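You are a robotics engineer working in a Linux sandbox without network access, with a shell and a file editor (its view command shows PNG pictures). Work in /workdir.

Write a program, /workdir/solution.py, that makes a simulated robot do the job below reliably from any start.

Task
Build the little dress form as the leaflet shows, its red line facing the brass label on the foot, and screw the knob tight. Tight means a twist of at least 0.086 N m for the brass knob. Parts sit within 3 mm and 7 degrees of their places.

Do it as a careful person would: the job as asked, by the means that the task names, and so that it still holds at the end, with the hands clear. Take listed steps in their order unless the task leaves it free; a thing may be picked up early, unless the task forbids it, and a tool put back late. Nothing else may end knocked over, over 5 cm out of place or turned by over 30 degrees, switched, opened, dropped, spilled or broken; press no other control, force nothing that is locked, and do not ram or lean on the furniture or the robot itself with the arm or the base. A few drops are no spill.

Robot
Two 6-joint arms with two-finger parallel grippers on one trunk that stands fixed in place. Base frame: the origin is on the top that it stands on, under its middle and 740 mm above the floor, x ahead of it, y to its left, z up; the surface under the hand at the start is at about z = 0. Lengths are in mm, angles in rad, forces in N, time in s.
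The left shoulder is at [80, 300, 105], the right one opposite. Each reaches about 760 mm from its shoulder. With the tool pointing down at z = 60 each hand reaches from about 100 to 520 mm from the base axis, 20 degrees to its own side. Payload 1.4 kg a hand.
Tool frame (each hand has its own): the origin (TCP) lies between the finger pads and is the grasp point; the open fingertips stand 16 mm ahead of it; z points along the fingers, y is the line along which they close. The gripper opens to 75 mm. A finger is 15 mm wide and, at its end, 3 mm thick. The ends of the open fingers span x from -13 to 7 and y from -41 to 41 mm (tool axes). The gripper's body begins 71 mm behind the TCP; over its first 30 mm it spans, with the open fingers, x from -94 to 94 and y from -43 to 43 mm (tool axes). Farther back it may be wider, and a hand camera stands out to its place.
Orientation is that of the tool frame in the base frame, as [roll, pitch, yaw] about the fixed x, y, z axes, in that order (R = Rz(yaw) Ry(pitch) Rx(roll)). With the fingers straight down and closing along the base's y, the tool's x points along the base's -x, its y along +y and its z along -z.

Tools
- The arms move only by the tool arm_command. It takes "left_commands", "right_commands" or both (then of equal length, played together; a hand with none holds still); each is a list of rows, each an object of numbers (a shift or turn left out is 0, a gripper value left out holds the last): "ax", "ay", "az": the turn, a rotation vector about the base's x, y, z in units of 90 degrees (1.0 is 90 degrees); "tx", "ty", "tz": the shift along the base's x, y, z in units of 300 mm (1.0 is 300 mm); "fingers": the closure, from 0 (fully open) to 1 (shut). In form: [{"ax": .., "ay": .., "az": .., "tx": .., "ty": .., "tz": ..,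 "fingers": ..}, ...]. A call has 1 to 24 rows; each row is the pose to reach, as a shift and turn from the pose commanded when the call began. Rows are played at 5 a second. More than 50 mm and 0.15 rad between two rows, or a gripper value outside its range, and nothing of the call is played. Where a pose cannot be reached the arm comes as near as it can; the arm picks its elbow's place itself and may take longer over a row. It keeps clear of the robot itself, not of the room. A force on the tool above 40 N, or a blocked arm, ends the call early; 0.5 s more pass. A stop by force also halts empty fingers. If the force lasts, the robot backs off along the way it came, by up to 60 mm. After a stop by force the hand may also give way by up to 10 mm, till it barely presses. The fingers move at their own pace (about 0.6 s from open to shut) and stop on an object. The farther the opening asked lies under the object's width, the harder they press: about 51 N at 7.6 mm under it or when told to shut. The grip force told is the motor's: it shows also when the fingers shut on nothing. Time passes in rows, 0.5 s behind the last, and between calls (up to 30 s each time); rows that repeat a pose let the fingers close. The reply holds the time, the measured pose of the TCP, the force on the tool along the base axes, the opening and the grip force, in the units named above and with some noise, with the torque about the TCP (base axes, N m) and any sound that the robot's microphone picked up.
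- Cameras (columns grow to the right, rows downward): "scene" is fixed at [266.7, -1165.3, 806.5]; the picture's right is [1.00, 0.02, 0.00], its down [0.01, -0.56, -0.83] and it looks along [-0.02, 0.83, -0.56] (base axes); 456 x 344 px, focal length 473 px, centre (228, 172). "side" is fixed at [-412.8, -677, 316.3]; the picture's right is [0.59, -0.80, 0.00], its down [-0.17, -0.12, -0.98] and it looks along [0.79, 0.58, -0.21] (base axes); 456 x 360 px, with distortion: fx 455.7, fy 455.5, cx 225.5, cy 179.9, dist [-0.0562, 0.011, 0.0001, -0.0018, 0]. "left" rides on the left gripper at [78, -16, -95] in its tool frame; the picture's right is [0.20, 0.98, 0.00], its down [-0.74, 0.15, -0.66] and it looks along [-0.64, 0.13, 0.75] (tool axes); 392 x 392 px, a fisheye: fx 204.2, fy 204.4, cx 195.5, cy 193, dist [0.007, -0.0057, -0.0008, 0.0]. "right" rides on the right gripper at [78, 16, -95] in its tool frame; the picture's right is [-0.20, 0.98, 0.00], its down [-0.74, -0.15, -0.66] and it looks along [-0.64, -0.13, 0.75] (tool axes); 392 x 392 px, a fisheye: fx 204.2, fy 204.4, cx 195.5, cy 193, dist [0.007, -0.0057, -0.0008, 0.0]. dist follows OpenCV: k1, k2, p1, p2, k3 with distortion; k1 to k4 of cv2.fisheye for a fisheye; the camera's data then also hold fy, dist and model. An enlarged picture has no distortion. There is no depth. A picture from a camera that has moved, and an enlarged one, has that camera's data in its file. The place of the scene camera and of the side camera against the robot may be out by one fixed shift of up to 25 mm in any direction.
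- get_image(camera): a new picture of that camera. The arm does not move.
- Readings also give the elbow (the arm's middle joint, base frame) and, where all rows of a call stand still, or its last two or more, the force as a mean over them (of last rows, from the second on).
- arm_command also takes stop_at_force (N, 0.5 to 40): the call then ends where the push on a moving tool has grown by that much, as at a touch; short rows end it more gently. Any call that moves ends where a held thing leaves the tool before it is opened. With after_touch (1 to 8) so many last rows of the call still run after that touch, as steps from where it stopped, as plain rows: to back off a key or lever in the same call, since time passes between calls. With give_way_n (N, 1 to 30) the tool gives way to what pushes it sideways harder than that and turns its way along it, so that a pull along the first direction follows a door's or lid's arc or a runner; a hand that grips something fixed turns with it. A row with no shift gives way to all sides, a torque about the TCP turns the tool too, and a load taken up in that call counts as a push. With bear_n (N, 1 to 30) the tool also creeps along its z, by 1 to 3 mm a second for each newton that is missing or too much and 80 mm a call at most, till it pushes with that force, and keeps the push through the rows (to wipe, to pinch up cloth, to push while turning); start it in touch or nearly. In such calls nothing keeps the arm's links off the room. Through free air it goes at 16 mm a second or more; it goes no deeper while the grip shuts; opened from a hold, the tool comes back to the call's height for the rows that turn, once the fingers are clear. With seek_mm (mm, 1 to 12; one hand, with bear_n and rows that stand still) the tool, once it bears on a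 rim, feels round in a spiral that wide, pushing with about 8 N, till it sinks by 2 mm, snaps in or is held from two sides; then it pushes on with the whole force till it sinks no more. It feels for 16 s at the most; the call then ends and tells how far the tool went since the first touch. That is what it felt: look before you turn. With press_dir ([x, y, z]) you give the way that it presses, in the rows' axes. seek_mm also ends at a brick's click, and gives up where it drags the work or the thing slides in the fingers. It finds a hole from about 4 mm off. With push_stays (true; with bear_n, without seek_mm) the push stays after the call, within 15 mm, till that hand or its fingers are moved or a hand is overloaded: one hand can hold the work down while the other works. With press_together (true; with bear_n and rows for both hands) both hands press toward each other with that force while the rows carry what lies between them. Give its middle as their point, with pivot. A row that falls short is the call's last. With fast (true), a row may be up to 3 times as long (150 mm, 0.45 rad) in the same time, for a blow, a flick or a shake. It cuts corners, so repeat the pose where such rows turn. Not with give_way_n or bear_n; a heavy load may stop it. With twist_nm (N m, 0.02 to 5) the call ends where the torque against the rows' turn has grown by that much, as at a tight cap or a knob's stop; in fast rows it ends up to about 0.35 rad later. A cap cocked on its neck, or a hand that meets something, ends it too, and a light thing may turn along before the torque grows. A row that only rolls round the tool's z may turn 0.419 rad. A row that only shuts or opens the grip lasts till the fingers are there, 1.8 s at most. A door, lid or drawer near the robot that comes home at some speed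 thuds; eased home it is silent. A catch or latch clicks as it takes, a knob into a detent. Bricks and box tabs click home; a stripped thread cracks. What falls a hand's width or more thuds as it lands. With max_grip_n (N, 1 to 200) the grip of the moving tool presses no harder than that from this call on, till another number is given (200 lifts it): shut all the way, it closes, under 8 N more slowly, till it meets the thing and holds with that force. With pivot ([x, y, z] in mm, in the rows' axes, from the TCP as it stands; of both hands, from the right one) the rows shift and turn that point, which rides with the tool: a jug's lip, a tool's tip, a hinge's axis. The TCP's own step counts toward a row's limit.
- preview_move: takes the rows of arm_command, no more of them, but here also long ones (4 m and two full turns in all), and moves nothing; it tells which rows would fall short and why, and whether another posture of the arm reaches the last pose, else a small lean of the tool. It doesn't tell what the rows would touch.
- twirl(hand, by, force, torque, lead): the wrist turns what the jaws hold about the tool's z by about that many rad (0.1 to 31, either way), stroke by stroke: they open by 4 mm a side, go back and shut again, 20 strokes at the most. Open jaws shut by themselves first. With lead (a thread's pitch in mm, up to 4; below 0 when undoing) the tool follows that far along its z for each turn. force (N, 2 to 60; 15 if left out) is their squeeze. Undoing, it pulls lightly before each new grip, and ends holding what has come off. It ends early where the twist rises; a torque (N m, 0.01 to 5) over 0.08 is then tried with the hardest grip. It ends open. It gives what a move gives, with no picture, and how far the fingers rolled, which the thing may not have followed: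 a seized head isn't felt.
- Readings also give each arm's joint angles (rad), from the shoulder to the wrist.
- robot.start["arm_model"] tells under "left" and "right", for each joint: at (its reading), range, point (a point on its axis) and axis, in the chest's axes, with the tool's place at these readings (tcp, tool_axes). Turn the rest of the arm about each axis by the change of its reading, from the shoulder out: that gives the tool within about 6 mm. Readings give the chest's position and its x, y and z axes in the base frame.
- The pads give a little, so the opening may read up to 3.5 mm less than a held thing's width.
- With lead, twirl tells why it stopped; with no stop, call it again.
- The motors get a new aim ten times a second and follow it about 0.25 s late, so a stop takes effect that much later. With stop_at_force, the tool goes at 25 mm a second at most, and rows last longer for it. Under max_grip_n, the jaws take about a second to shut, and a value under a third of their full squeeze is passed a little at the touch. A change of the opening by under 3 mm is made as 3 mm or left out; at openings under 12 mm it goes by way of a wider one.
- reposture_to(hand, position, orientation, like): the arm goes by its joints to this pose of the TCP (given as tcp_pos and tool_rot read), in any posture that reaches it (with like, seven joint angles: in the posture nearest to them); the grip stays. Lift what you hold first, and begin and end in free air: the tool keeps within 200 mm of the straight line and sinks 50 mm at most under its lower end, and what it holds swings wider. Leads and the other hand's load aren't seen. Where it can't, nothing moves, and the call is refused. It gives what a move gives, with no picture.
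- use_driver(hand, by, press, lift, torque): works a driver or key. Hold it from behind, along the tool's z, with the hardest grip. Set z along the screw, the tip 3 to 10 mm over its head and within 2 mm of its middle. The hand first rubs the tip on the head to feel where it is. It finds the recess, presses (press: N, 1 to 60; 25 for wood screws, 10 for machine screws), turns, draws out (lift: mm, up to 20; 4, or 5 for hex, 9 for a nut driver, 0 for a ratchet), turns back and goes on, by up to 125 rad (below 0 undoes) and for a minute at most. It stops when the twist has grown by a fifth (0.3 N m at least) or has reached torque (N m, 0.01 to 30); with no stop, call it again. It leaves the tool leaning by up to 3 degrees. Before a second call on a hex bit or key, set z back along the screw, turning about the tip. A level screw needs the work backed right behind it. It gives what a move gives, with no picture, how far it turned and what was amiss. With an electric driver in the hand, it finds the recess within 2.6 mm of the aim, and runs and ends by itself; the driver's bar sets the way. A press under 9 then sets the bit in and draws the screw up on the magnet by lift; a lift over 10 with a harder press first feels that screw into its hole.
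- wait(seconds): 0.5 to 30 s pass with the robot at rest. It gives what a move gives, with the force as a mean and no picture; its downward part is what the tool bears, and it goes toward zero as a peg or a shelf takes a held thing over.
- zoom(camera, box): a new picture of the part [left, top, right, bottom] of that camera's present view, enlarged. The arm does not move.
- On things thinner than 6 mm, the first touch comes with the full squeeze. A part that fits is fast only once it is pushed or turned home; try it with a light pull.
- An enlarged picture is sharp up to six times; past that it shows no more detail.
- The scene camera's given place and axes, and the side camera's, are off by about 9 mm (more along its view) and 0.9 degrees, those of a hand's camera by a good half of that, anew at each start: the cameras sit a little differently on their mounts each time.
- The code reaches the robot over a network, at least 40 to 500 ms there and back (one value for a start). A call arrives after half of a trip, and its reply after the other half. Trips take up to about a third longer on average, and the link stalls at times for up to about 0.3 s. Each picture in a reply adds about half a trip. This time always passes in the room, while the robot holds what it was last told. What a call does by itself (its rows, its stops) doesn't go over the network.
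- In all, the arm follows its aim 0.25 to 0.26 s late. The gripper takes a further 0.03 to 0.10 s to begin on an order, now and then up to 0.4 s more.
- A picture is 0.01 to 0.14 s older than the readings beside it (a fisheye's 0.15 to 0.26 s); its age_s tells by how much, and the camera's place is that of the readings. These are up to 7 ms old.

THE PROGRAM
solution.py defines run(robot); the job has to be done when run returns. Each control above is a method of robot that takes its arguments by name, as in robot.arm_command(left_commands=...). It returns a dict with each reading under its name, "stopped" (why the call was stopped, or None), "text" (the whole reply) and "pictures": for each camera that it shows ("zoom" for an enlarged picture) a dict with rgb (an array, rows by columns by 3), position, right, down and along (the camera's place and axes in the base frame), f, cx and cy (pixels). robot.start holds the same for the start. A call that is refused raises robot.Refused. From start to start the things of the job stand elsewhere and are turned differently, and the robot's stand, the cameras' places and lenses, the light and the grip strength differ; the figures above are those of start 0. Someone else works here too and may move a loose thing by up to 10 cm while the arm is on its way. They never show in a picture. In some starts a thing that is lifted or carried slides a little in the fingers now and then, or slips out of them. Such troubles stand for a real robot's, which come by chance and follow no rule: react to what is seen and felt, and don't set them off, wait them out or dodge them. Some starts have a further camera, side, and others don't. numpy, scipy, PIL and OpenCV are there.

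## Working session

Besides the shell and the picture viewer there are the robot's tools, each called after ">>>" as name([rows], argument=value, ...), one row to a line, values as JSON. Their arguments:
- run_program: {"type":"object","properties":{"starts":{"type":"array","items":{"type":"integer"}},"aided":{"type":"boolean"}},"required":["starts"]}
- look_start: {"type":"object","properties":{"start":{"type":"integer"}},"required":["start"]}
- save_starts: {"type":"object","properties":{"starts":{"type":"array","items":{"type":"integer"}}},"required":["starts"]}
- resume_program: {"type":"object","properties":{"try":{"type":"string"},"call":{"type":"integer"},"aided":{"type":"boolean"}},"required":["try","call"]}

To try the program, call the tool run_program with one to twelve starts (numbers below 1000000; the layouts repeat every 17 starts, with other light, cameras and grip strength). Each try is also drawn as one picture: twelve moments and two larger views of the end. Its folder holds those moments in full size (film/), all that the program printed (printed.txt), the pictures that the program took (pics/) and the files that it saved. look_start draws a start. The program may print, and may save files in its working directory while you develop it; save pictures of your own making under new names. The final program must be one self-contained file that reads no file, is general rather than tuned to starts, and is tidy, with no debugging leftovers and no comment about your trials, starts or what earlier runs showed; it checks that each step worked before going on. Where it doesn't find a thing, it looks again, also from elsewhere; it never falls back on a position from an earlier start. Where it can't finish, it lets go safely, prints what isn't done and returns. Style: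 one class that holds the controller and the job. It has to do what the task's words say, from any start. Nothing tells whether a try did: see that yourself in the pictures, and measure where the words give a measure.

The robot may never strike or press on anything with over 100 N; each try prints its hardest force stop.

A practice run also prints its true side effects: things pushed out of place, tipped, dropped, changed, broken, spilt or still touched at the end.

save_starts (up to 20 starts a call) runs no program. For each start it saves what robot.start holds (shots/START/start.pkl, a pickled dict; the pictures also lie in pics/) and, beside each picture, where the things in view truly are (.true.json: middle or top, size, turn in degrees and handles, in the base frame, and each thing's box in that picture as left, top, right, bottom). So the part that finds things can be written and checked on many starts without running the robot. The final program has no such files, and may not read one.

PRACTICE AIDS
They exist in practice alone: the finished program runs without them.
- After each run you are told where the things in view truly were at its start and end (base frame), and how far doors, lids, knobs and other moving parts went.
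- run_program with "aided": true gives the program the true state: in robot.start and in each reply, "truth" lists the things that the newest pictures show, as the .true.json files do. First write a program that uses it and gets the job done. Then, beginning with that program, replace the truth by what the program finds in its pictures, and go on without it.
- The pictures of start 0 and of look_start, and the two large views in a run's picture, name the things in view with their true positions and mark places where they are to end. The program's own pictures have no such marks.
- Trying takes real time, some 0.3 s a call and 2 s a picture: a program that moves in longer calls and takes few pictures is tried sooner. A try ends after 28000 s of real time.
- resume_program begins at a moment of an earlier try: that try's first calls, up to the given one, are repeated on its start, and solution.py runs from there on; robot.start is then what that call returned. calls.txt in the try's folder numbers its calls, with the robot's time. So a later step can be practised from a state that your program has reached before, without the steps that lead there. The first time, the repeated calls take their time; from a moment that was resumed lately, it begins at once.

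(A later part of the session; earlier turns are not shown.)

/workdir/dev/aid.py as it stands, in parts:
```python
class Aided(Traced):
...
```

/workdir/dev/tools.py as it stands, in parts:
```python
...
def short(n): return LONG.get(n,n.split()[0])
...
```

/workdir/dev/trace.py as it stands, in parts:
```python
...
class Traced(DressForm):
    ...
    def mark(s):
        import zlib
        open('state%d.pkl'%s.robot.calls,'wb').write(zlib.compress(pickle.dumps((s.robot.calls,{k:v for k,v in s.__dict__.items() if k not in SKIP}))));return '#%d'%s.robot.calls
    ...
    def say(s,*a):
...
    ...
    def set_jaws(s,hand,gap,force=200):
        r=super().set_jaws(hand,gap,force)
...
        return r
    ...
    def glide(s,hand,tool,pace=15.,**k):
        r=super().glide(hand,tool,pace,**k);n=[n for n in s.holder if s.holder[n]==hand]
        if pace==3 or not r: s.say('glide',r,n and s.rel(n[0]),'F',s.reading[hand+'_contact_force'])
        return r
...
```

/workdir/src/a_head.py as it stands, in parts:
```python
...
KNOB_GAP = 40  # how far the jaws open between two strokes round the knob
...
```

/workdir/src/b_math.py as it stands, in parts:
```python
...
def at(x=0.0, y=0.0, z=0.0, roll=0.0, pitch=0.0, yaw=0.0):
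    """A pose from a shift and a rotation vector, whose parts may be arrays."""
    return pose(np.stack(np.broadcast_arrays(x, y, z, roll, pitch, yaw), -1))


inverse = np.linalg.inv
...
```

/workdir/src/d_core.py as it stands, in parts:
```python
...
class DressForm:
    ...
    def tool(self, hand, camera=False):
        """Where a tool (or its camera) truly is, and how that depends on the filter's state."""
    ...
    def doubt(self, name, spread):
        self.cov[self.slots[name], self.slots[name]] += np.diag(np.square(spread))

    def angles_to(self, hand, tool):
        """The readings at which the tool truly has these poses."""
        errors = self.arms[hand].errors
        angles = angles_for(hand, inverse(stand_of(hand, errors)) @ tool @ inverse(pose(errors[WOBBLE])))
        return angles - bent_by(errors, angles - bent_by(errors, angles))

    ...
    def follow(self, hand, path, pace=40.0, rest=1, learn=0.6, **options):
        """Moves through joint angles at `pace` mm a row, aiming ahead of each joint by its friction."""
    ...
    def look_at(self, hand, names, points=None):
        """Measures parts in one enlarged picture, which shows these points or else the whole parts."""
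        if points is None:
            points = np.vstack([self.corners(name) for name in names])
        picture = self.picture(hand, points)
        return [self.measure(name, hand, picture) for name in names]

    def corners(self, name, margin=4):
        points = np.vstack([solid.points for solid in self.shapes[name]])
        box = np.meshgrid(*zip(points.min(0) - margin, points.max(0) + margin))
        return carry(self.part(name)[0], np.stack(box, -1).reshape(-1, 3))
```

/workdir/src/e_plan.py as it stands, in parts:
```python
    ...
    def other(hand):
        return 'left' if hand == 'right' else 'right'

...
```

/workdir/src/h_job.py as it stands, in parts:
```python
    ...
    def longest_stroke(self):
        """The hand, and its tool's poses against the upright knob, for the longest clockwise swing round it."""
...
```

```bash
cd /workdir; cat src/g_handle.py src/h_job.py; for f in dev/tools.py dev/trace.py dev/aid.py dev/x4.py dev/k1.py dev/k2.py mk mkr lg; do echo "#### $f"; cat $f; done
```

```text
    # ------------------------------------------------------------ handling parts

    def hold(self, name, hand):
        """Notes that a part now rides with a tool."""
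        (tool, of_tool), (part, of_part) = self.tool(hand), self.part(name)
        frame = inverse(tool) @ part
        self.believe(name, frame, IN_JAWS, of_part - adjoint(inverse(frame)) @ of_tool)
        self.holder[name] = hand

    def let_go(self, name):
        frame, jacobian = self.part(name)
        self.believe(name, frame, np.zeros(6), jacobian)
        hand = self.holder.pop(name)
        self.set_jaws(hand, opening(self.gap(hand)))

    def lose(self, name):
        """Forgets where a part is, but for a hint where to look first."""
        self.hints[name] = self.part(name)[0][:3, 3]
        if name in self.holder:
            self.set_jaws(self.holder.pop(name), OPEN_GAP)
        del self.poses[name]

    def back_off(self, hand):
        tool = self.tool(hand)[0]
        return any(self.glide(hand, at(z=lift) @ tool @ at(z=-35), learn=0) for lift in (30, 12, 0))

    def still_held(self, name):
        """Measures how a part sits in the jaws now; it is given up as lost if they are empty."""
        hand = self.holder[name]
        if self.gap(hand) > 2:
            for scale in (0.5, 2, 6):
                self.doubt(name, scale * IN_JAWS)
                if self.look_at(hand, [name], self.corners(name, 4 * scale + 2))[0]:
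                    return True
        self.lose(name)
        return False

    def bring(self, name, frame):
        """Carries a held part to a pose in free air, going on if it has only slid in the jaws."""
        hand = self.holder[name]
        for _ in range(3):
            arrived = self.travel(hand, self.angles_to(hand, frame @ inverse(self.poses[name])))
            if not self.still_held(name):
                return False
            if arrived:
                return True
        return False

    def pick(self, name, plan):
        hand = plan.hand

        def grip(height):
            return at(z=height) @ self.poses[name] @ plan.grip

        self.park(self.other(hand))
        self.set_jaws(hand, opening(plan.width))
        if not self.travel(hand, self.angles_to(hand, grip(HOVER))) or not self.confirm(hand, name):
            return False
        if not (self.glide(hand, grip(HOVER - 10)) and self.glide(hand, grip(7), rest=2)
                and self.look_at(hand, [name])[0] and self.glide(hand, grip(0), 4)):
            self.back_off(hand)
            return False
        self.set_jaws(hand, FELT_GAP if name == 'ring' else 0, 30)
        if not -9 < self.gap(hand) - plan.width < 3:
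            self.set_jaws(hand, opening(plan.width))
            self.doubt(name, [3, 3, 0, 0, 0, 0.1])
            self.back_off(hand)
            return False
        self.hold(name, hand)
        self.glide(hand, at(z=HOVER) @ self.tool(hand)[0])
        return self.still_held(name)

    def set_down(self, name, place):
        hand = self.holder[name]

        def tool(height):
            return at(z=height) @ place @ inverse(self.poses[name])

        if not self.bring(name, at(z=HOVER) @ place):
            return False
        if not (self.glide(hand, tool(7), rest=2) and self.glide(hand, tool(0.5), 4, learn=0)):
            return False
        self.let_go(name)
        self.believe(name, place, on_table(place, 2, 0.04))
        self.back_off(hand)
        return True

    # ------------------------------------------------------------ building

    def watch_from_aside(self, hand, target):
        """Brings the other hand's camera to where it sees a point at right angles to this hand's."""
        watcher = self.other(hand)
        own = unit((self.tool(hand, True)[0][:3, 3] - target)[:2])
        goal = self.viewpoint(watcher, target, np.array([5, 15, 28]) * DEG, [135, 170, 215, 280],
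                              lambda toward: 1.5 * np.abs(toward[:, :2] @ [own[1], -own[0]]))
        return [hand, watcher] if goal is not None and self.travel(watcher, goal) else [hand]

    def watch(self, name, hands):
        """Measures a part against the one whose peg takes it; true if a camera saw both."""
        peg = PEG[name]
        self.doubt(peg, [0.1, 0.1, 0.02, 0.001, 0.001, 0.002] * np.array(0.2 if peg == 'foot' else 1))
        tip = self.poses[peg] @ at(z=PEG_TIP[peg])
        around = carry(tip, np.array([[0, 0, -50.0]])) if peg in ('foot', 'shoulder') else self.corners(peg)
        points = np.vstack([self.corners(name), around])
        return any([all(self.look_at(hand, [name, peg], points)) for hand in hands])

    def align(self, name, turn, hands):
        """Steers a held part until it hangs just over its peg; every approach scatters, so it may take many."""
        def goal(height):
            seat, tip = self.seat(name)
            return seat @ at(z=tip + height, yaw=turn)

        def misplaced(height):
            miss = step_of(inverse(goal(height)) @ self.part(name)[0])
            off = np.hypot(*miss[:2]) + 4 * np.hypot(*miss[3:5]) + (name not in ROUND) * 8 * abs(miss[5])
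            return max(off, abs(miss[2]) / 4)

        for attempt in range(40):
            allowed = 0.5 + 0.015 * attempt
            if attempt and misplaced(7.5) < allowed + 0.2:
                self.press(hands[0], unit((goal(1) - self.part(name)[0])[:3, 3]), 2, 2)
            if attempt % 8 == 0 or misplaced(2.5) < allowed:
                self.doubt(name, 0.05 * IN_JAWS)
                if not self.watch(name, hands):
                    self.doubt(PEG[name], [1.5, 1.5, 0.5, 0.01, 0.01, 0.03])
                    if not (self.still_held(name) and self.watch(name, hands)):
                        return False
                if attempt and misplaced(2.5) < allowed + 0.1:
                    return True
            if not self.settle(hands[0], goal(7.5) @ inverse(self.poses[name]), max(0.3, 1 / (attempt + 1))):
                return False
        return False

    def lower(self, name, turn):
        """Slides an aligned part down its peg, twisting it a little if it catches; false if it does not go on."""
        hand = self.holder[name]
        seat, tip = self.seat(name)

        def height():
            return (inverse(seat) @ self.part(name)[0])[2, 3]

        def onward(rows, force):
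            return self.press(hand, unit((seat @ at(z=height() - 25) - self.part(name)[0])[:3, 3]), rows, force)

        onward(3, 2)
        for twist in (0, 2.5, -2.5, 4, -4):
            if height() < tip - 3:
                break
            self.glide(hand, seat @ at(z=tip - 4.5, yaw=turn + twist * DEG) @ inverse(self.poses[name]), 3, learn=0)
        if height() > tip - 3:
            return False
        while height() > 1 and onward(int(np.clip(height() / 3.2 + 1, 2, 6)), 3) > 1:
            pass
        return True

    def seated(self, name, hands):
        """Whether a part that was let go lies on the one below it."""
        peg = PEG[name]
        seat, of_peg = self.seat(name)[0], self.part(peg)[1]
        shared = adjoint(inverse(seat) @ self.poses[peg]) @ of_peg
        self.believe(name, seat, [0.5, 0.5, 2.5, 0.03, 0.03, 0.03], shared)
        if not any([self.look_at(hand, [name, peg], self.corners(name, 12))[0] for hand in hands]):
            return False
        miss = step_of(inverse(self.seat(name)[0]) @ self.poses[name])
        return np.hypot(*miss[:2]) < 2 and -1.5 < miss[2] < (7 if name == 'knob' else 1.5) and np.hypot(*miss[3:5]) < 2.5 * DEG

    def put_on(self, name):
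        """Carries a held part to the stack and sets it on its peg."""
        hand = self.holder[name]
        seat, tip = self.seat(name)
        turns = self.spins(name, seat)
        tools = seat @ at(yaw=turns) @ inverse(self.poses[name])
        scores = self.rate(hand, tools, [0, tip + 12], opening(self.gap(hand)), near=self.built[-2:] + [PEG[name]])
        turn = turns[scores.argmax()]
        if not self.bring(name, seat @ at(z=tip + 12, yaw=turn)):
            return False
        hands = self.watch_from_aside(hand, carry(seat, np.array([[0, 0, tip]]))[0])
        for _ in range(4):
            if not self.align(name, turn, hands):
                return False
            if self.lower(name, turn):
                break
            self.glide(hand, at(z=10) @ self.tool(hand)[0], 4, learn=0)
            self.regain(hand)
            self.doubt(PEG[name], [2, 2, 0.2, 0.02, 0.02, 0.02] * np.array(PEG[name] != 'foot'))
        else:
            return False
        self.let_go(name)
        self.back_off(hand)
        self.regain(hand)
        return self.seated(name, hands)

    # ------------------------------------------------------------ screwing the knob

    def longest_stroke(self):
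        """The hand, and its tool's poses against the upright knob, for the longest clockwise swing round it."""
        strokes = []
        for hand in SIDES:
            for tilt in (80, 70, 90):
                tools = at(z=GRIP['knob'][0]) @ pointing(np.arange(180, -180, -5) * DEG, tilt * DEG) @ at(z=-9)
                able = self.rate(hand, at(*self.poses['knob'][:3, 3]) @ tools, [-5, 5], KNOB_GAP,
                                 near=['shoulder', 'neck', 'disc'], moved='knob') > 0.5
                ends = np.flatnonzero(np.diff(np.r_[0, able, 0])).reshape(-1, 2)
                strokes += [(hand, tools[first:last]) for first, last in ends]
        return max(strokes, key=lambda stroke: len(stroke[1]))
#### dev/tools.py

import pickle
np.set_printoptions(precision=2, suppress=True, linewidth=200)
LONG={'iron foot':'foot','felt ring':'ring','turned sleeve':'sleeve','oval plate':'plate','neck disc':'disc','brass knob':'knob'}
def short(n): return LONG.get(n,n.split()[0])
def truth_pose(t):
    T=at(*t['centre'],yaw=t['yaw']*DEG)
    if t['name']=='brass knob': return T@at(yaw=-90*DEG)@at(roll=90*DEG)@at(z=-14)
    T[2,3]=0;return T
def save(name,rgb): cv2.imwrite(name+'.png',rgb[...,::-1])
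def drawn(pic,fits,scale=2):
    im=cv2.resize(pic.rgb,None,fx=scale,fy=scale,interpolation=cv2.INTER_CUBIC)
    for f in fits:
        if f is None: continue
        for u,w in zip(f.edges.pixel,f.trust):
            cv2.circle(im,tuple(np.round(((u+.5)*scale-.5)*16).astype(int).tolist()),14,(0,255,0) if w>.4 else (255,0,255),-1,cv2.LINE_AA,4)
    return im
def aided_init(s):
    for t in s.robot.start['truth']:
        n=short(t['name'])
        if n in ORDER: s.believe(n,truth_pose(t),[1.5,1.5,.05,.001,.001,.02] if n!='knob' else [1.5,.05,1.5,.001,.1,.001])
    for h,arm in s.arms.items():
        d=s.robot.start['pictures'][h];arm.table=np.median(log_colour(d['rgb'])[30:150,60:330].reshape(-1,3),0);arm.lens=as_picture(d,arm.table);del arm.lens.rgb,arm.lens.colour
def look_all(s,h,tag=None):
    pic=s.picture(h);F=[];out=[]
    for n in sorted(s.poses,key=lambda n:np.linalg.norm(s.in_view(n,h)[0][:3,3])/max(x.radius for x in s.shapes[n])):
        s.fit=None;r=s.measure(n,h,pic)
        if r is not None: F.append(s.fit);out.append('%s%s %.2f'%('' if r else '!',n,s.fit.quality if s.fit else -1))
    if tag: save(tag,drawn(pic,F));print(tag,' '.join(out))
    return pic
def goto(s,h,T,**k):
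    q=s.angles_to(h,T)
    if room_in_joints(q)<.02: return False
    return s.follow(h,[q],**k)
def line(s,h,T,**k):
    q=s.line_to(h,T)
    if room_in_joints(q).min()<.02: print('unreachable line',h,T[:3,3],q[-1]);return False
    return s.follow(h,q,**k)
def calib(s):
    for h in SIDES:
        s.regain(h);g=SIDES[h];look_all(s,h)
        for i,(p,yaw,tilt) in enumerate([((330,300,230),0,25),((350,150,220),-50,30),((350,380,220),40,30),((300,120,200),-20,15),((380,280,200),-80,45),((300,330,250),0,30)]):
            goto(s,h,at(p[0],p[1]*g,p[2])@pointing(yaw*DEG*g,tilt*DEG));look_all(s,h)
def box(s,n,pad=6):
    P=np.vstack([x.points for x in s.shapes[n]]);lo,hi=P.min(0)-pad,P.max(0)+pad
    return carry(s.part(n)[0],np.array([[x,y,z] for x in(lo[0],hi[0]) for y in(lo[1],hi[1]) for z in(lo[2],hi[2])]))
def hold(s,h,n,spread=(1,1,1,.02,.02,.03)):
    tool,jt=s.tool(h);part,jp=s.part(n);rel=inverse(tool)@part
    s.believe(n,rel,spread,jp-adjoint(inverse(rel))@jt);s.holder[n]=h
def letgo(s,n,spread=(1,1,1,.01,.01,.03)):
    part,jp=s.part(n);s.believe(n,part,spread,jp);del s.holder[n]
def aided_cards(s):
    for t in s.robot.start['truth']:
        if t['size'][0]>200:
            w=t['size'][0]/2
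            for a in np.linspace(-w,w,5)[:-1]:
                P=carry(at(*t['centre'],yaw=t['yaw']*DEG),np.array([[a,-t['size'][1]/2,0],[a+w/2,-t['size'][1]/2,0]]));s.cards.append((P[:,0].min(),P[:,1].min(),P[:,1].max()))
#### dev/trace.py

import time
LOG=open('log.txt','w',buffering=1)
VIEWS=open('views.pkl','wb')
def log(*a): print(*a,file=LOG)
class Counted:
    def __init__(s,robot): s._r=robot;s.calls=0;s.start=robot.start;s.Refused=robot.Refused
    def __getattr__(s,k):
        def f(**a):
            s.calls+=1;return getattr(s._r,k)(**a)
        return f
SKIP=('robot','reading','last','fits','tried','shapes','finger','line')
class Traced(DressForm):
    def __init__(s,robot):
        super().__init__(Counted(robot))
        if 'STATE' in globals():
            import base64,zlib
            s.robot.calls,d=pickle.loads(zlib.decompress(base64.b64decode(STATE)));s.__dict__.update(d)
    def mark(s):
        import zlib
        open('state%d.pkl'%s.robot.calls,'wb').write(zlib.compress(pickle.dumps((s.robot.calls,{k:v for k,v in s.__dict__.items() if k not in SKIP}))));return '#%d'%s.robot.calls
    depth=0;shots=0;keep=True;fits=[];last=None;line=[]
    def say(s,*a):
        s.flush();log('%6.0f'%s.reading['clock'],' '*s.depth+' '.join(str(x) for x in a))
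    def flush(s):
        if s.last is not None:
            if s.keep: cv2.imwrite('p%03d.jpg'%s.shots,drawn(s.last,s.fits)[...,::-1],[1,88])
            if s.line: log('      ',' '*s.depth+'p%03d'%s.shots,' '.join(s.line))
        s.last=None;s.fits=[];s.line=[]
    def picture(s,hand,points=None):
        s.flush();s.shots+=1;s.last=super().picture(hand,points);s.line=[hand[0]];return s.last
    def match(s,*a):
        f=super().match(*a);s.tried.append(f);return f
    tried=[];record=('knob',)
    def measure(s,name,hand,picture,least=0.55):
        s.tried=[];r=super().measure(name,hand,picture,least)
        f=max([f for f in s.tried if f],key=lambda f:f.quality,default=None)
        if r and picture.lens is None and name in s.record: pickle.dump((name,hand,dict(s.holder),s.in_view(name,hand)[0],picture.colour.astype(np.float16),picture.focal,picture.centre,[(b,g) for _,b,g in s.blockers(hand,name)[:2]],{n:s.in_view(n,hand)[0] for n in s.poses},{h:(inverse(s.tool(hand,True)[0])@s.tool(h)[0],s.gap(h)) for h in SIDES}),VIEWS);VIEWS.flush()
        if f: s.fits.append(f);s.line.append('%s%s %.2f'%({True:'',False:'!',None:'?'}[r],name[:4],f.quality))
        return r
    def take_reading(s,reply):
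        super().take_reading(reply)
        if reply.get('stopped'): s.say('STOPPED',reply['stopped'])
        if 'out of reach' in reply['text']: s.say('OUT OF REACH')
        for l in reply['text'].split('\n'):
            if 'sound' in l.lower() or 'heard' in l.lower(): s.say('SOUND',l[:150])
    def rel(s,name):
        return (step_of(inverse(s.seat(name)[0])@s.part(name)[0]@at(yaw=0 if name not in ROUND+('plate',) else -np.round(yaw_of(inverse(s.seat(name)[0])@s.part(name)[0])/(15*DEG))*15*DEG))*[1,1,1,57.3,57.3,57.3])
    def watch(s,name,hands):
        r=super().watch(name,hands);s.say('watch',r,s.rel(name),'F',s.reading[hands[0]+'_contact_force']);return r
    def seated(s,name,hands):
        s.say('before',s.rel(name));r=super().seated(name,hands);s.say('seated',r,s.rel(name));return r
    def set_jaws(s,hand,gap,force=200):
        r=super().set_jaws(hand,gap,force)
        if force<100: s.say('gap',s.gap(hand),s.reading[hand+'_finger_force'])
        return r
    def press(s,hand,*a,**k):
        r=super().press(hand,*a,**k);n=[n for n in s.holder if s.holder[n]==hand];s.say('press',a[1:],k or '','%.1f'%r,n and s.rel(n[0]),'F',s.reading[hand+'_contact_force']);return r
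    def glide(s,hand,tool,pace=15.,**k):
        r=super().glide(hand,tool,pace,**k);n=[n for n in s.holder if s.holder[n]==hand]
        if pace==3 or not r: s.say('glide',r,n and s.rel(n[0]),'F',s.reading[hand+'_contact_force'])
        return r
    def plan(s,name):
        m=s.mark();p=super().plan(name)
        s.say('plan',name,m,s.poses[name][:3,3],p and '%s tilt %d w %.0f score %.2f'%(p.hand,180-tilt_of(p.grip)/DEG,p.width,p.score),p and p.place is not None and p.place[:2,3]);return p
def traced(name,always):
    f=getattr(DressForm,name)
    def g(s,*a,**k):
        if always: s.say(name,*[x for x in a if isinstance(x,str)],s.mark());s.depth+=1
        r=f(s,*a,**k)
        if always: s.depth-=1
        if r is False or (r is None and name in('viewpoint','route')): s.say(name,'FAILED',*[x for x in a if isinstance(x,str)])
        return r
    setattr(Traced,name,g)
for n in 'pick set_down put_on lose locate survey screw'.split():
    if hasattr(DressForm,n): traced(n,True)
for n in 'travel settle align lower still_held viewpoint route confirm'.split():
    if hasattr(DressForm,n): traced(n,False)
#### dev/aid.py

class Aided(Traced):
    def confirm(s,hand,name):
        pic=s.picture(hand);seen={n:s.measure(n,hand,pic) for n in sorted(s.poses,key=lambda n:n!=name)}
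        if seen[name]: return True
        s.lose(name);return False
    def locate(s,name):
        for cam in ('scene','left','right'):
            for t in s.robot.get_image(camera=cam)['truth']:
                if short(t['name'])==name:
                    s.say('truth',t);T=truth_pose(t);s.believe(name,T,on_table(T,1.5,.02));return t['tilt']<5 or name=='knob'
def build(s,names):
    for n in names:
        for _ in range(6):
            if n not in s.poses and not s.locate(n): return False
            p=s.plan(n)
            if p is None: return False
            if not s.pick(n,p): continue
            if p.place is not None: s.set_down(n,p.place)
            elif s.put_on(n): s.built.append(n);break
            if n in s.holder and s.still_held(n): return False
        else: return False
    return True
#### dev/x4.py
def run(robot):
    s=Aided(robot)
    if not s.poses: aided_init(s);aided_cards(s);calib(s)
    ok=build(s,ORDER[len(s.built):-1]);s.say('built',s.built,s.mark());print(s.built[-1])
    for h in SIDES: s.park(h)
#### dev/k1.py
def run(robot):
    s=Aided(robot);build(s,['knob']);s.say('built',s.built,s.mark())
#### dev/k2.py
def run(robot):
    s=Aided(robot);hand,tools=s.longest_stroke();tools=tools[2:-2];o=s.other(hand)
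    def axis(): return at(*s.poses['knob'][:3,3])
    s.say(hand,len(tools),s.angles_to(hand,axis()@tools[[0,len(tools)//2,-1]]))
    def look(hands):
        for n in ('shoulder','neck','disc','knob'): s.doubt(n,[.5,.5,.5 if n=='knob' else .05,.004,.004,.03])
        for h in hands: s.look_at(h,['disc','neck','knob'],np.vstack([s.corners('knob'),s.corners('neck')]))
        return 'gap %.2f'%((inverse(s.poses['disc'])@s.poses['knob'])[2,3]-10),s.poses['knob'][:3,3]
    s.follow(hand,list(s.angles_to(hand,axis()@tools[:len(tools)//2])))
    hands=s.watch_from_aside(hand,s.poses['knob'][:3,3]);s.say(hands)
    s.follow(hand,list(s.angles_to(hand,axis()@tools[len(tools)//2::-1])))
    for i in range(20):
        g=look(hands);s.say('start',*g);s.glide(hand,axis()@tools[0],4)
        s.say('off',(inverse(axis()@tools[0])@s.tool(hand)[0])[:3,3],s.mark())
        s.set_jaws(hand,0,10)
        way=s.angles_to(hand,at(z=np.linspace(0,-.3,len(tools)))@axis()@tools)
        T=[]
        for k in range(1,len(way),3):
            ok=s.follow(hand,list(way[k:k+3]),30,learn=0,rest=3);T.append(s.reading[hand+'_wrist_torque'][2])
        s.say('swung',ok,(inverse(axis()@tools[-1])@s.tool(hand)[0])[:3,3],T,s.reading[hand+'_contact_force'])
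        s.set_jaws(hand,KNOB_GAP)
        s.follow(hand,list(s.angles_to(hand,axis()@tools[::-1])[1:]),45)
    s.say('done',s.mark())
#### mk
#!/bin/bash
cat src/[a-z]_*.py "$@" > solution.py
#### mkr
#!/bin/bash
# mkr RUN START CALL files...
d=$(printf 'runs/%03d_start%s' $1 $2); c=$3; shift 3
./mk "$@"; echo "STATE='$(base64 -w0 $d/state$c.pkl)'" >> solution.py
#### lg
#!/bin/bash
# lg RUN START [pattern]
grep -v '^ *p[0-9]' $(printf 'runs/%03d_start%s' $1 $2)/log.txt | grep -E "${3:-.}" | cut -c1-${W:-125}
```

View /workdir/start0/pics/000_scene.png

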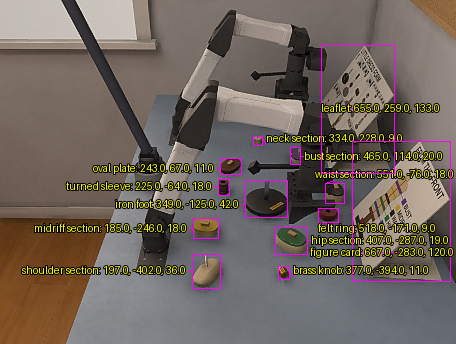

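```bash
cd /workdir; ls runs | tail -20; ./lg 29 0 | tail -40; ls runs/029_start0 | grep -v '^p[0-9]' | head -50; cat runs/029_start0/printed.txt | head; tail -5 runs/029_start0/calls.txt
```

```text
018_start2
019_start2
020_start2
021_start2
022_start0
022_start2
022_start3
022_start7
023_start2
023_start3
023_start7
024_start0
024_start2
024_start4
024_start5
025_start0
026_start0
027_start0
028_start0
029_start0
  1304 off [-0.13 -0.14 -0.49] #803
  1307 gap 21.4 11.1
  1320 swung True [0.47 2.11 0.41] [0.05, 0.05, 0.03, 0.03, 0.03, 0.01, 0.0] [-2.0, 0.3, 0.3]
  1326 start gap 0.86 [ 348.95 -124.09  282.48]
  1328 off [0.21 0.74 0.9 ] #816
  1332 gap 21.4 11.7
  1344 swung True [-0.65  1.13 -0.04] [0.0, 0.07, 0.01, 0.06, 0.03, 0.01, 0.02] [-1.7, 1.0, 1.0]
  1351 start gap 0.64 [ 349.1  -124.21  282.26]
  1353 off [0.36 1.19 0.49] #829
  1356 gap 21.4 11.9
  1369 swung True [ 1.78  2.58 -0.01] [0.04, 0.03, 0.05, 0.04, 0.02, 0.06, 0.02] [-2.4, 1.8, -1.8]
  1375 start gap 0.42 [ 349.07 -123.86  282.01]
  1377 off [-0.71  0.32 -0.52] #842
  1380 gap 21.1 11.3
  1393 swung True [-0.75  3.81  0.17] [0.04, 0.06, 0.06, 0.07, 0.06, 0.09, 0.13] [-2.7, 1.8, -1.7]
  1400 start gap 0.33 [ 348.96 -123.9   281.92]
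  1401 off [-1.7   0.14  0.15] #855
  1405 gap 21.1 10.0
  1418 swung True [-2.35  2.36 -0.05] [0.1, 0.09, 0.11, 0.03, 0.13, 0.01, 0.08] [-2.9, 0.4, 0.0]
  1424 start gap 0.25 [ 349.03 -123.6   281.83]
  1426 off [-1.21 -0.29 -0.4 ] #868
  1429 gap 21.1 11.1
  1442 swung True [-0.02  2.21 -0.15] [0.15, 0.11, 0.05, 0.08, 0.17, 0.03, 0.06] [-2.7, 1.4, -0.5]
  1448 start gap 0.32 [ 348.94 -123.83  281.91]
  1450 off [-0.26  0.15 -0.3 ] #881
  1453 gap 21.1 10.5
  1466 swung True [-0.44  2.06  0.21] [0.16, 0.12, 0.11, 0.08, 0.14, 0.09, 0.07] [-2.2, 1.1, 0.2]
  1472 start gap 0.19 [ 348.83 -123.95  281.74]
  1474 off [-0.83  0.45 -0.74] #894
  1478 gap 21.4 10.9
  1490 swung True [-0.68  3.28  0.61] [0.15, 0.13, 0.07, 0.07, 0.12, 0.13, 0.05] [-2.8, 0.1, 0.1]
  1497 start gap 0.27 [ 348.78 -123.95  281.82]
  1498 off [-2.79  0.43  0.51] #907
  1502 gap 21.4 10.6
  1515 swung True [-2.09  1.86  0.09] [0.07, 0.1, 0.11, 0.1, 0.12, 0.07, 0.06] [-1.7, 0.9, -0.5]
  1521 start gap 0.13 [ 348.75 -123.85  281.68]
  1523 off [0.6  0.09 0.  ] #920
  1526 gap 21.4 10.6
  1539 swung True [0.08 2.47 0.43] [0.11, 0.08, 0.08, 0.1, 0.14, 0.11, 0.09] [-3.1, 0.8, -0.3]
  1546 done #930
calls.txt
film
film.png
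log.txt
pics
printed.txt
solution.py
state673.pkl
state686.pkl
state699.pkl
state712.pkl
state725.pkl
state738.pkl
state751.pkl
state764.pkl
state777.pkl
state790.pkl
state803.pkl
state816.pkl
state829.pkl
state842.pkl
state855.pkl
state868.pkl
state881.pkl
state894.pkl
state907.pkl
state920.pkl
state930.pkl
views.pkl
926 1536.0 s arm_command
927 1537.8 s arm_command
928 1539.3 s arm_command
929 1540.8 s arm_command
930 1545.5 s arm_command
```

```bash
cd /workdir; cat > dev/k3.py <<'E'
def tr(s,names=('foot','plate','hip','shoulder','knob')):
    T={short(t['name']):t for t in s.robot.get_image(camera='scene')['truth']}
    return ' '.join('%s %.1f'%(n,T[n]['yaw']) for n in names if n in T),T
def run(robot):
    s=Aided(robot);hand,tools=s.longest_stroke();tools=tools[2:-2];o=s.other(hand);hands=[hand,o]
    def axis(): return at(*s.poses['knob'][:3,3])
    def look(hands):
        for n in ('shoulder','neck','disc','knob'): s.doubt(n,[.5,.5,.5 if n=='knob' else .05,.004,.004,.03])
        for h in hands: s.look_at(h,['disc','neck','knob'],np.vstack([s.corners('knob'),s.corners('neck')]))
        return 'gap %.2f'%((inverse(s.poses['disc'])@s.poses['knob'])[2,3]-10),s.poses['knob'][:3,3]
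    a,T=tr(s);s.say(a);s.say(T['knob'])
    for force in (15,20,30):
        g=look(hands);s.say('start',*g);s.glide(hand,axis()@tools[0],4)
        s.say('off',(inverse(axis()@tools[0])@s.tool(hand)[0])[:3,3],s.mark())
        s.set_jaws(hand,0,force)
        way=s.angles_to(hand,axis()@tools)
        for k in range(1,13,2):
            ok=s.follow(hand,list(way[k:k+2]),30,learn=0,rest=3);s.say(k,s.reading[hand+'_wrist_torque'],s.reading[hand+'_contact_force'],tr(s)[0])
        s.set_jaws(hand,KNOB_GAP);s.say('open',s.reading[hand+'_wrist_torque'],tr(s)[0])
        s.follow(hand,list(s.angles_to(hand,axis()@tools[12::-1])[1:]),45)
    s.say('done',s.mark())
E
./mkr 29 0 930 dev/tools.py dev/trace.py dev/aid.py dev/k3.py
```

```text
(no output)
```

>>> resume_program(try="029_start0", call=930, aided=true)

```text
start 0: the program ran to its end; ended at 1613 s after 58 calls; force stops 0; side effects: none; picture: runs/030_start0/film.png
truly, at the start (base frame, mm): iron foot middle [349.0, -125.0, 42.0], turned 43.0 degrees; felt ring middle [518.0, -171.0, 9.0], turned -58.0 degrees; turned sleeve middle [225.0, -64.0, 18.0], turned 122.0 degrees; oval plate middle [243.0, 67.0, 11.0], turned -122.0 degrees; seat section middle [385.0, 365.0, 18.0], turned 20.0 degrees; hip section middle [407.0, -287.0, 19.0], turned 139.0 degrees; waist section middle [551.0, -76.0, 18.0], turned 98.0 degrees; midriff section middle [185.0, -246.0, 18.0], turned 168.0 degrees; bust section middle [465.0, 114.0, 20.0], turned -89.0 degrees; shoulder section middle [197.0, -402.0, 36.0], turned -118.0 degrees; neck section middle [334.0, 228.0, 9.0], turned 90.0 degrees; neck disc middle [510.0, 232.0, 5.0], turned 18.0 degrees; brass knob middle [377.0, -394.0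, 11.0], turned -67.0 degrees; leaflet middle [655.0, 259.0, 133.0], turned -91.0 degrees; figure card middle [667.0, -283.0, 120.0], turned -93.0 degrees
truly, at the end (base frame, mm): iron foot middle [349.0, -125.0, 42.0], turned 42.0 degrees; felt ring middle [350.0, -124.0, 29.0], turned -45.0 degrees; turned sleeve middle [349.0, -125.0, 56.0], turned 125.0 degrees; oval plate middle [349.0, -125.0, 85.0], turned -133.0 degrees; seat section middle [348.0, -123.0, 104.0], turned 45.0 degrees; hip section middle [348.0, -123.0, 131.0], turned 43.0 degrees; waist section middle [349.0, -124.0, 158.0], turned 40.0 degrees; midriff section middle [350.0, -125.0, 184.0], turned 38.0 degrees; bust section middle [351.0, -127.0, 212.0], turned 36.0 degrees; shoulder section middle [351.0, -126.0, 258.0], turned 34.0 degrees; neck section middle [350.0, -125.0, 262.0], turned 42.0 degrees; neck disc middle [349.0, -125.0, 276.0], turned -62.0 degrees; brass knob middle [350.0, -125.0, 295.0], turned 176.0 degrees; figure card middle [667.0, -283.0, 120.0], turned -93.0 degrees
```

```bash
cd /workdir; W=330 ./lg 30 0
```

```text
  1546 foot 42.0 plate -142.0 hip 33.0 shoulder 24.0 knob 178.0
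  1546 {'name': 'brass knob', 'centre': [350.0, -124.0, 295.0], 'size': [22.0, 22.0, 28.0], 'yaw': 178.0, 'tilt': 0, 'foot_top_z': [281.0, 309.0]}
  1546 start gap 0.03 [ 348.45 -124.41  281.56]
  1549 off [-0.36  0.69 -0.28] #934
  1552 gap 21.4 10.8
  1554 1 [0.05, 0.01, 0.05] [-0.2, -3.4, 0.8] foot 42.0 plate -143.0 hip 32.0 shoulder 22.0 knob 176.0
  1556 3 [0.03, 0.02, 0.1] [0.8, -3.0, 1.9] foot 42.0 plate -144.0 hip 31.0 shoulder 19.0 knob 173.0
  1558 5 [0.02, 0.03, 0.21] [0.7, -3.3, 1.0] foot 42.0 plate -144.0 hip 29.0 shoulder 15.0 knob 169.0
  1560 7 [0.01, 0.02, 0.14] [1.8, -1.9, 1.6] foot 42.0 plate -144.0 hip 29.0 shoulder 15.0 knob 169.0
  1562 9 [0.06, 0.0, 0.12] [0.9, -1.1, 1.8] foot 42.0 plate -144.0 hip 29.0 shoulder 16.0 knob 169.0
  1564 11 [0.02, 0.01, 0.09] [-1.3, 0.5, -0.1] foot 42.0 plate -144.0 hip 29.0 shoulder 16.0 knob 169.0
  1566 open [-0.03, 0.01, 0.02] foot 42.0 plate -139.0 hip 36.0 shoulder 26.0 knob 179.0
  1569 start gap -0.01 [ 348.44 -124.28  281.56]
  1571 off [-1.93  1.72 -1.14] #953
  1574 gap 21.4 19.2
  1576 1 [0.04, 0.05, 0.06] [1.3, -2.2, 1.1] foot 42.0 plate -143.0 hip 32.0 shoulder 22.0 knob 176.0
  1578 3 [-0.01, -0.01, 0.13] [0.0, -2.9, 1.5] foot 42.0 plate -144.0 hip 31.0 shoulder 18.0 knob 171.0
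  1580 5 [-0.03, -0.02, 0.19] [-0.5, -1.2, 1.9] foot 42.0 plate -145.0 hip 28.0 shoulder 13.0 knob 166.0
  1582 7 [-0.05, 0.04, 0.09] [1.6, -2.8, 0.1] foot 42.0 plate -144.0 hip 29.0 shoulder 15.0 knob 168.0
  1584 9 [-0.02, 0.01, 0.12] [0.1, -2.3, 0.8] foot 42.0 plate -144.0 hip 29.0 shoulder 16.0 knob 168.0
  1586 11 [0.01, 0.03, 0.09] [-2.5, 1.9, 0.4] foot 42.0 plate -144.0 hip 29.0 shoulder 16.0 knob 168.0
  1587 open [-0.04, -0.01, 0.02] foot 42.0 plate -140.0 hip 35.0 shoulder 25.0 knob 177.0
  1591 start gap 0.06 [ 348.36 -124.04  281.62]
  1593 off [0.52 1.9  0.34] #972
  1596 gap 21.4 26.2
  1598 1 [0.02, 0.0, 0.14] [0.4, -2.6, 1.9] foot 42.0 plate -144.0 hip 30.0 shoulder 17.0 knob 169.0
  1600 3 [0.02, 0.03, 0.11] [-0.1, -2.0, 1.1] foot 42.0 plate -144.0 hip 31.0 shoulder 19.0 knob 170.0
  1601 5 [-0.06, 0.01, 0.21] [0.2, -3.4, 1.9] foot 42.0 plate -145.0 hip 28.0 shoulder 13.0 knob 164.0
  1603 7 [-0.03, 0.04, 0.29] [0.9, -2.2, 1.2] foot 42.0 plate -146.0 hip 26.0 shoulder 8.0 knob 157.0
  1605 9 [-0.04, 0.01, 0.28] [0.8, -0.7, 0.6] foot 42.0 plate -146.0 hip 26.0 shoulder 8.0 knob 151.0
  1607 11 [-0.02, 0.05, 0.2] [-1.9, 1.1, 0.4] foot 42.0 plate -146.0 hip 27.0 shoulder 11.0 knob 153.0
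  1609 open [-0.05, -0.01, -0.02] foot 42.0 plate -133.0 hip 43.0 shoulder 34.0 knob 176.0
  1612 done #988
```

```bash
cd /workdir; cat > dev/k3.py <<'E'
def tr(s,names=('foot','plate','hip','shoulder','knob')):
    T={short(t['name']):t for t in s.robot.get_image(camera='scene')['truth']}
    y={n:T[n]['yaw'] for n in names}
    return 'foot %d tw %d knob %d'%(y['foot'],y['shoulder']-y['foot'],(y['knob']-y['shoulder'])%360),T
def run(robot):
    s=Aided(robot);hand,tools=s.longest_stroke();tools=tools[2:-2];o=s.other(hand);hands=[hand,o]
    def axis(): return at(*s.poses['knob'][:3,3])
    def look(hands):
        for n in ('shoulder','neck','disc','knob'): s.doubt(n,[.5,.5,.5 if n=='knob' else .05,.004,.004,.03])
        for h in hands: s.look_at(h,['disc','neck','knob'],np.vstack([s.corners('knob'),s.corners('neck')]))
        return 'gap %.2f'%((inverse(s.poses['disc'])@s.poses['knob'])[2,3]-10),s.poses['knob'][:3,3]
    for force in (25,25,25,25,40,200):
        g=look(hands);s.say('start',*g);s.glide(hand,axis()@tools[0],4)
        s.say('off',(inverse(axis()@tools[0])@s.tool(hand)[0])[:3,3],s.mark())
        s.set_jaws(hand,0,force)
        way=s.angles_to(hand,axis()@tools);out=[]
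        for k in range(1,len(way),2):
            ok=s.follow(hand,list(way[k:k+2]),30,learn=0,rest=3);out.append('%.2f %s'%(s.reading[hand+'_wrist_torque'][2],tr(s)[0][5:].replace('tw ','').replace('knob ','')))
        s.say(' | '.join(out))
        s.set_jaws(hand,KNOB_GAP);s.say('open',s.reading[hand+'_wrist_torque'],tr(s)[0])
        s.follow(hand,list(s.angles_to(hand,axis()@tools[::-1])[1:]),45)
    s.say('done',s.mark())
E
./mkr 29 0 829 dev/tools.py dev/trace.py dev/aid.py dev/k3.py
```

```text
(no output)
```

>>> resume_program(try="029_start0", call=829, aided=true)

```text
start 0: the program ran to its end; ended at 1537 s after 162 calls; force stops 0; side effects: none; picture: runs/031_start0/film.png
truly, at the start (base frame, mm): iron foot middle [349.0, -125.0, 42.0], turned 43.0 degrees; felt ring middle [518.0, -171.0, 9.0], turned -58.0 degrees; turned sleeve middle [225.0, -64.0, 18.0], turned 122.0 degrees; oval plate middle [243.0, 67.0, 11.0], turned -122.0 degrees; seat section middle [385.0, 365.0, 18.0], turned 20.0 degrees; hip section middle [407.0, -287.0, 19.0], turned 139.0 degrees; waist section middle [551.0, -76.0, 18.0], turned 98.0 degrees; midriff section middle [185.0, -246.0, 18.0], turned 168.0 degrees; bust section middle [465.0, 114.0, 20.0], turned -89.0 degrees; shoulder section middle [197.0, -402.0, 36.0], turned -118.0 degrees; neck section middle [334.0, 228.0, 9.0], turned 90.0 degrees; neck disc middle [510.0, 232.0, 5.0], turned 18.0 degrees; brass knob middle [377.0, -394.0, 11.0], turned -67.0 degrees; leaflet middle [655.0, 259.0, 133.0], turned -91.0 degrees; figure card middle [667.0, -283.0, 120.0], turned -93.0 degrees
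truly, at the end (base frame, mm): iron foot middle [350.0, -116.0, 42.0], turned 24.0 degrees; felt ring middle [350.0, -116.0, 29.0], turned -63.0 degrees; turned sleeve middle [349.0, -116.0, 56.0], turned 107.0 degrees; oval plate middle [350.0, -116.0, 85.0], turned -152.0 degrees; seat section middle [349.0, -115.0, 104.0], turned 31.0 degrees; hip section middle [349.0, -114.0, 131.0], turned 29.0 degrees; waist section middle [349.0, -115.0, 158.0], turned 31.0 degrees; midriff section middle [351.0, -117.0, 184.0], turned 33.0 degrees; bust section middle [352.0, -118.0, 212.0], turned 33.0 degrees; shoulder section middle [351.0, -117.0, 258.0], turned 32.0 degrees; neck section middle [350.0, -116.0, 262.0], turned 40.0 degrees; neck disc middle [349.0, -116.0, 276.0], turned -68.0 degrees; brass knob middle [350.0, -116.0, 295.0], turned 111.0 degrees; figure card middle [667.0, -283.0, 120.0], turned -93.0 degrees
```

```bash
cd /workdir; W=330 ./lg 31 0
```

```text
  1353 start gap 0.63 [ 349.   -124.06  282.25]
  1356 off [ 0.32 -0.13 -0.39] #832
  1359 gap 21.1 24.9
  1378 0.05 42 -18 327 | 0.02 42 -18 318 | 0.08 42 -18 307 | 0.04 42 -18 298 | 0.08 42 -18 288 | 0.04 42 -18 278 | 0.04 42 -18 269 | 0.02 42 -18 258 | 0.05 42 -18 248 | 0.03 42 -18 238
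  1380 open [-0.01, 0.02, 0.04] foot 42 tw -18 knob 239
  1385 start gap 0.51 [ 348.86 -124.11  282.09]
  1387 off [-0.4   1.04  0.42] #859
  1390 gap 21.4 23.2
  1409 0.05 42 -18 229 | 0.02 42 -18 219 | 0.06 42 -18 209 | 0.04 42 -18 199 | 0.06 42 -18 189 | 0.09 42 -19 181 | 0.11 42 -20 172 | 0.13 42 -24 166 | 0.13 42 -24 162 | 0.13 42 -24 162
  1411 open [0.0, 0.0, 0.01] foot 42 tw -19 knob 162
  1416 start gap 0.28 [ 348.79 -124.04  281.86]
  1418 off [ 2.46  0.5  -0.56] #886
  1421 gap 21.1 24.9
  1440 0.10 42 -21 158 | 0.08 42 -23 151 | 0.07 42 -24 145 | 0.10 42 -24 135 | 0.12 42 -25 126 | 0.15 42 -25 117 | 0.11 42 -26 108 | 0.16 42 -27 99 | 0.17 42 -27 89 | 0.15 42 -28 80
  1442 open [0.03, -0.01, 0.04] foot 42 tw -11 knob 80
  1447 start gap 0.24 [ 348.72 -123.83  281.79]
  1448 off [-1.62 -0.    0.09] #913
  1452 gap 20.8 23.3
  1471 0.05 42 -20 80 | 0.16 42 -27 80 | 0.21 42 -28 80 | 0.18 42 -29 80 | 0.08 42 -27 80 | 0.13 42 -24 80 | 0.22 42 -30 80 | 0.22 42 -31 80 | 0.11 42 -22 80 | 0.21 42 -27 80
  1472 open [-0.02, -0.03, 0.03] foot 42 tw -9 knob 80
  1478 start gap 0.27 [ 348.44 -123.85  281.82]
  1479 off [0.41 1.18 0.57] #940
  1482 gap 20.8 40.2
  1501 0.03 42 -17 80 | 0.12 42 -27 80 | 0.27 42 -33 80 | 0.29 42 -34 80 | 0.21 42 -33 80 | 0.16 42 -28 80 | 0.22 42 -32 80 | 0.36 41 -36 80 | 0.34 37 -37 80 | 0.18 37 -27 80
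  1503 open [-0.01, -0.03, 0.05] foot 37 tw -12 knob 80
  1508 start gap 0.15 [ 347.68 -123.09  281.67]
  1510 off [-0.95 -1.8   0.37] #967
  1530 0.04 37 -19 80 | 0.16 37 -29 80 | 0.40 37 -37 80 | 0.38 34 -37 79 | 0.38 32 -38 79 | 0.25 32 -36 80 | 0.21 32 -32 79 | 0.27 32 -33 80 | 0.36 30 -37 79 | 0.42 24 -39 79
  1532 open [-0.01, -0.01, 0.03] foot 24 tw 8 knob 79
  1537 done #991
```

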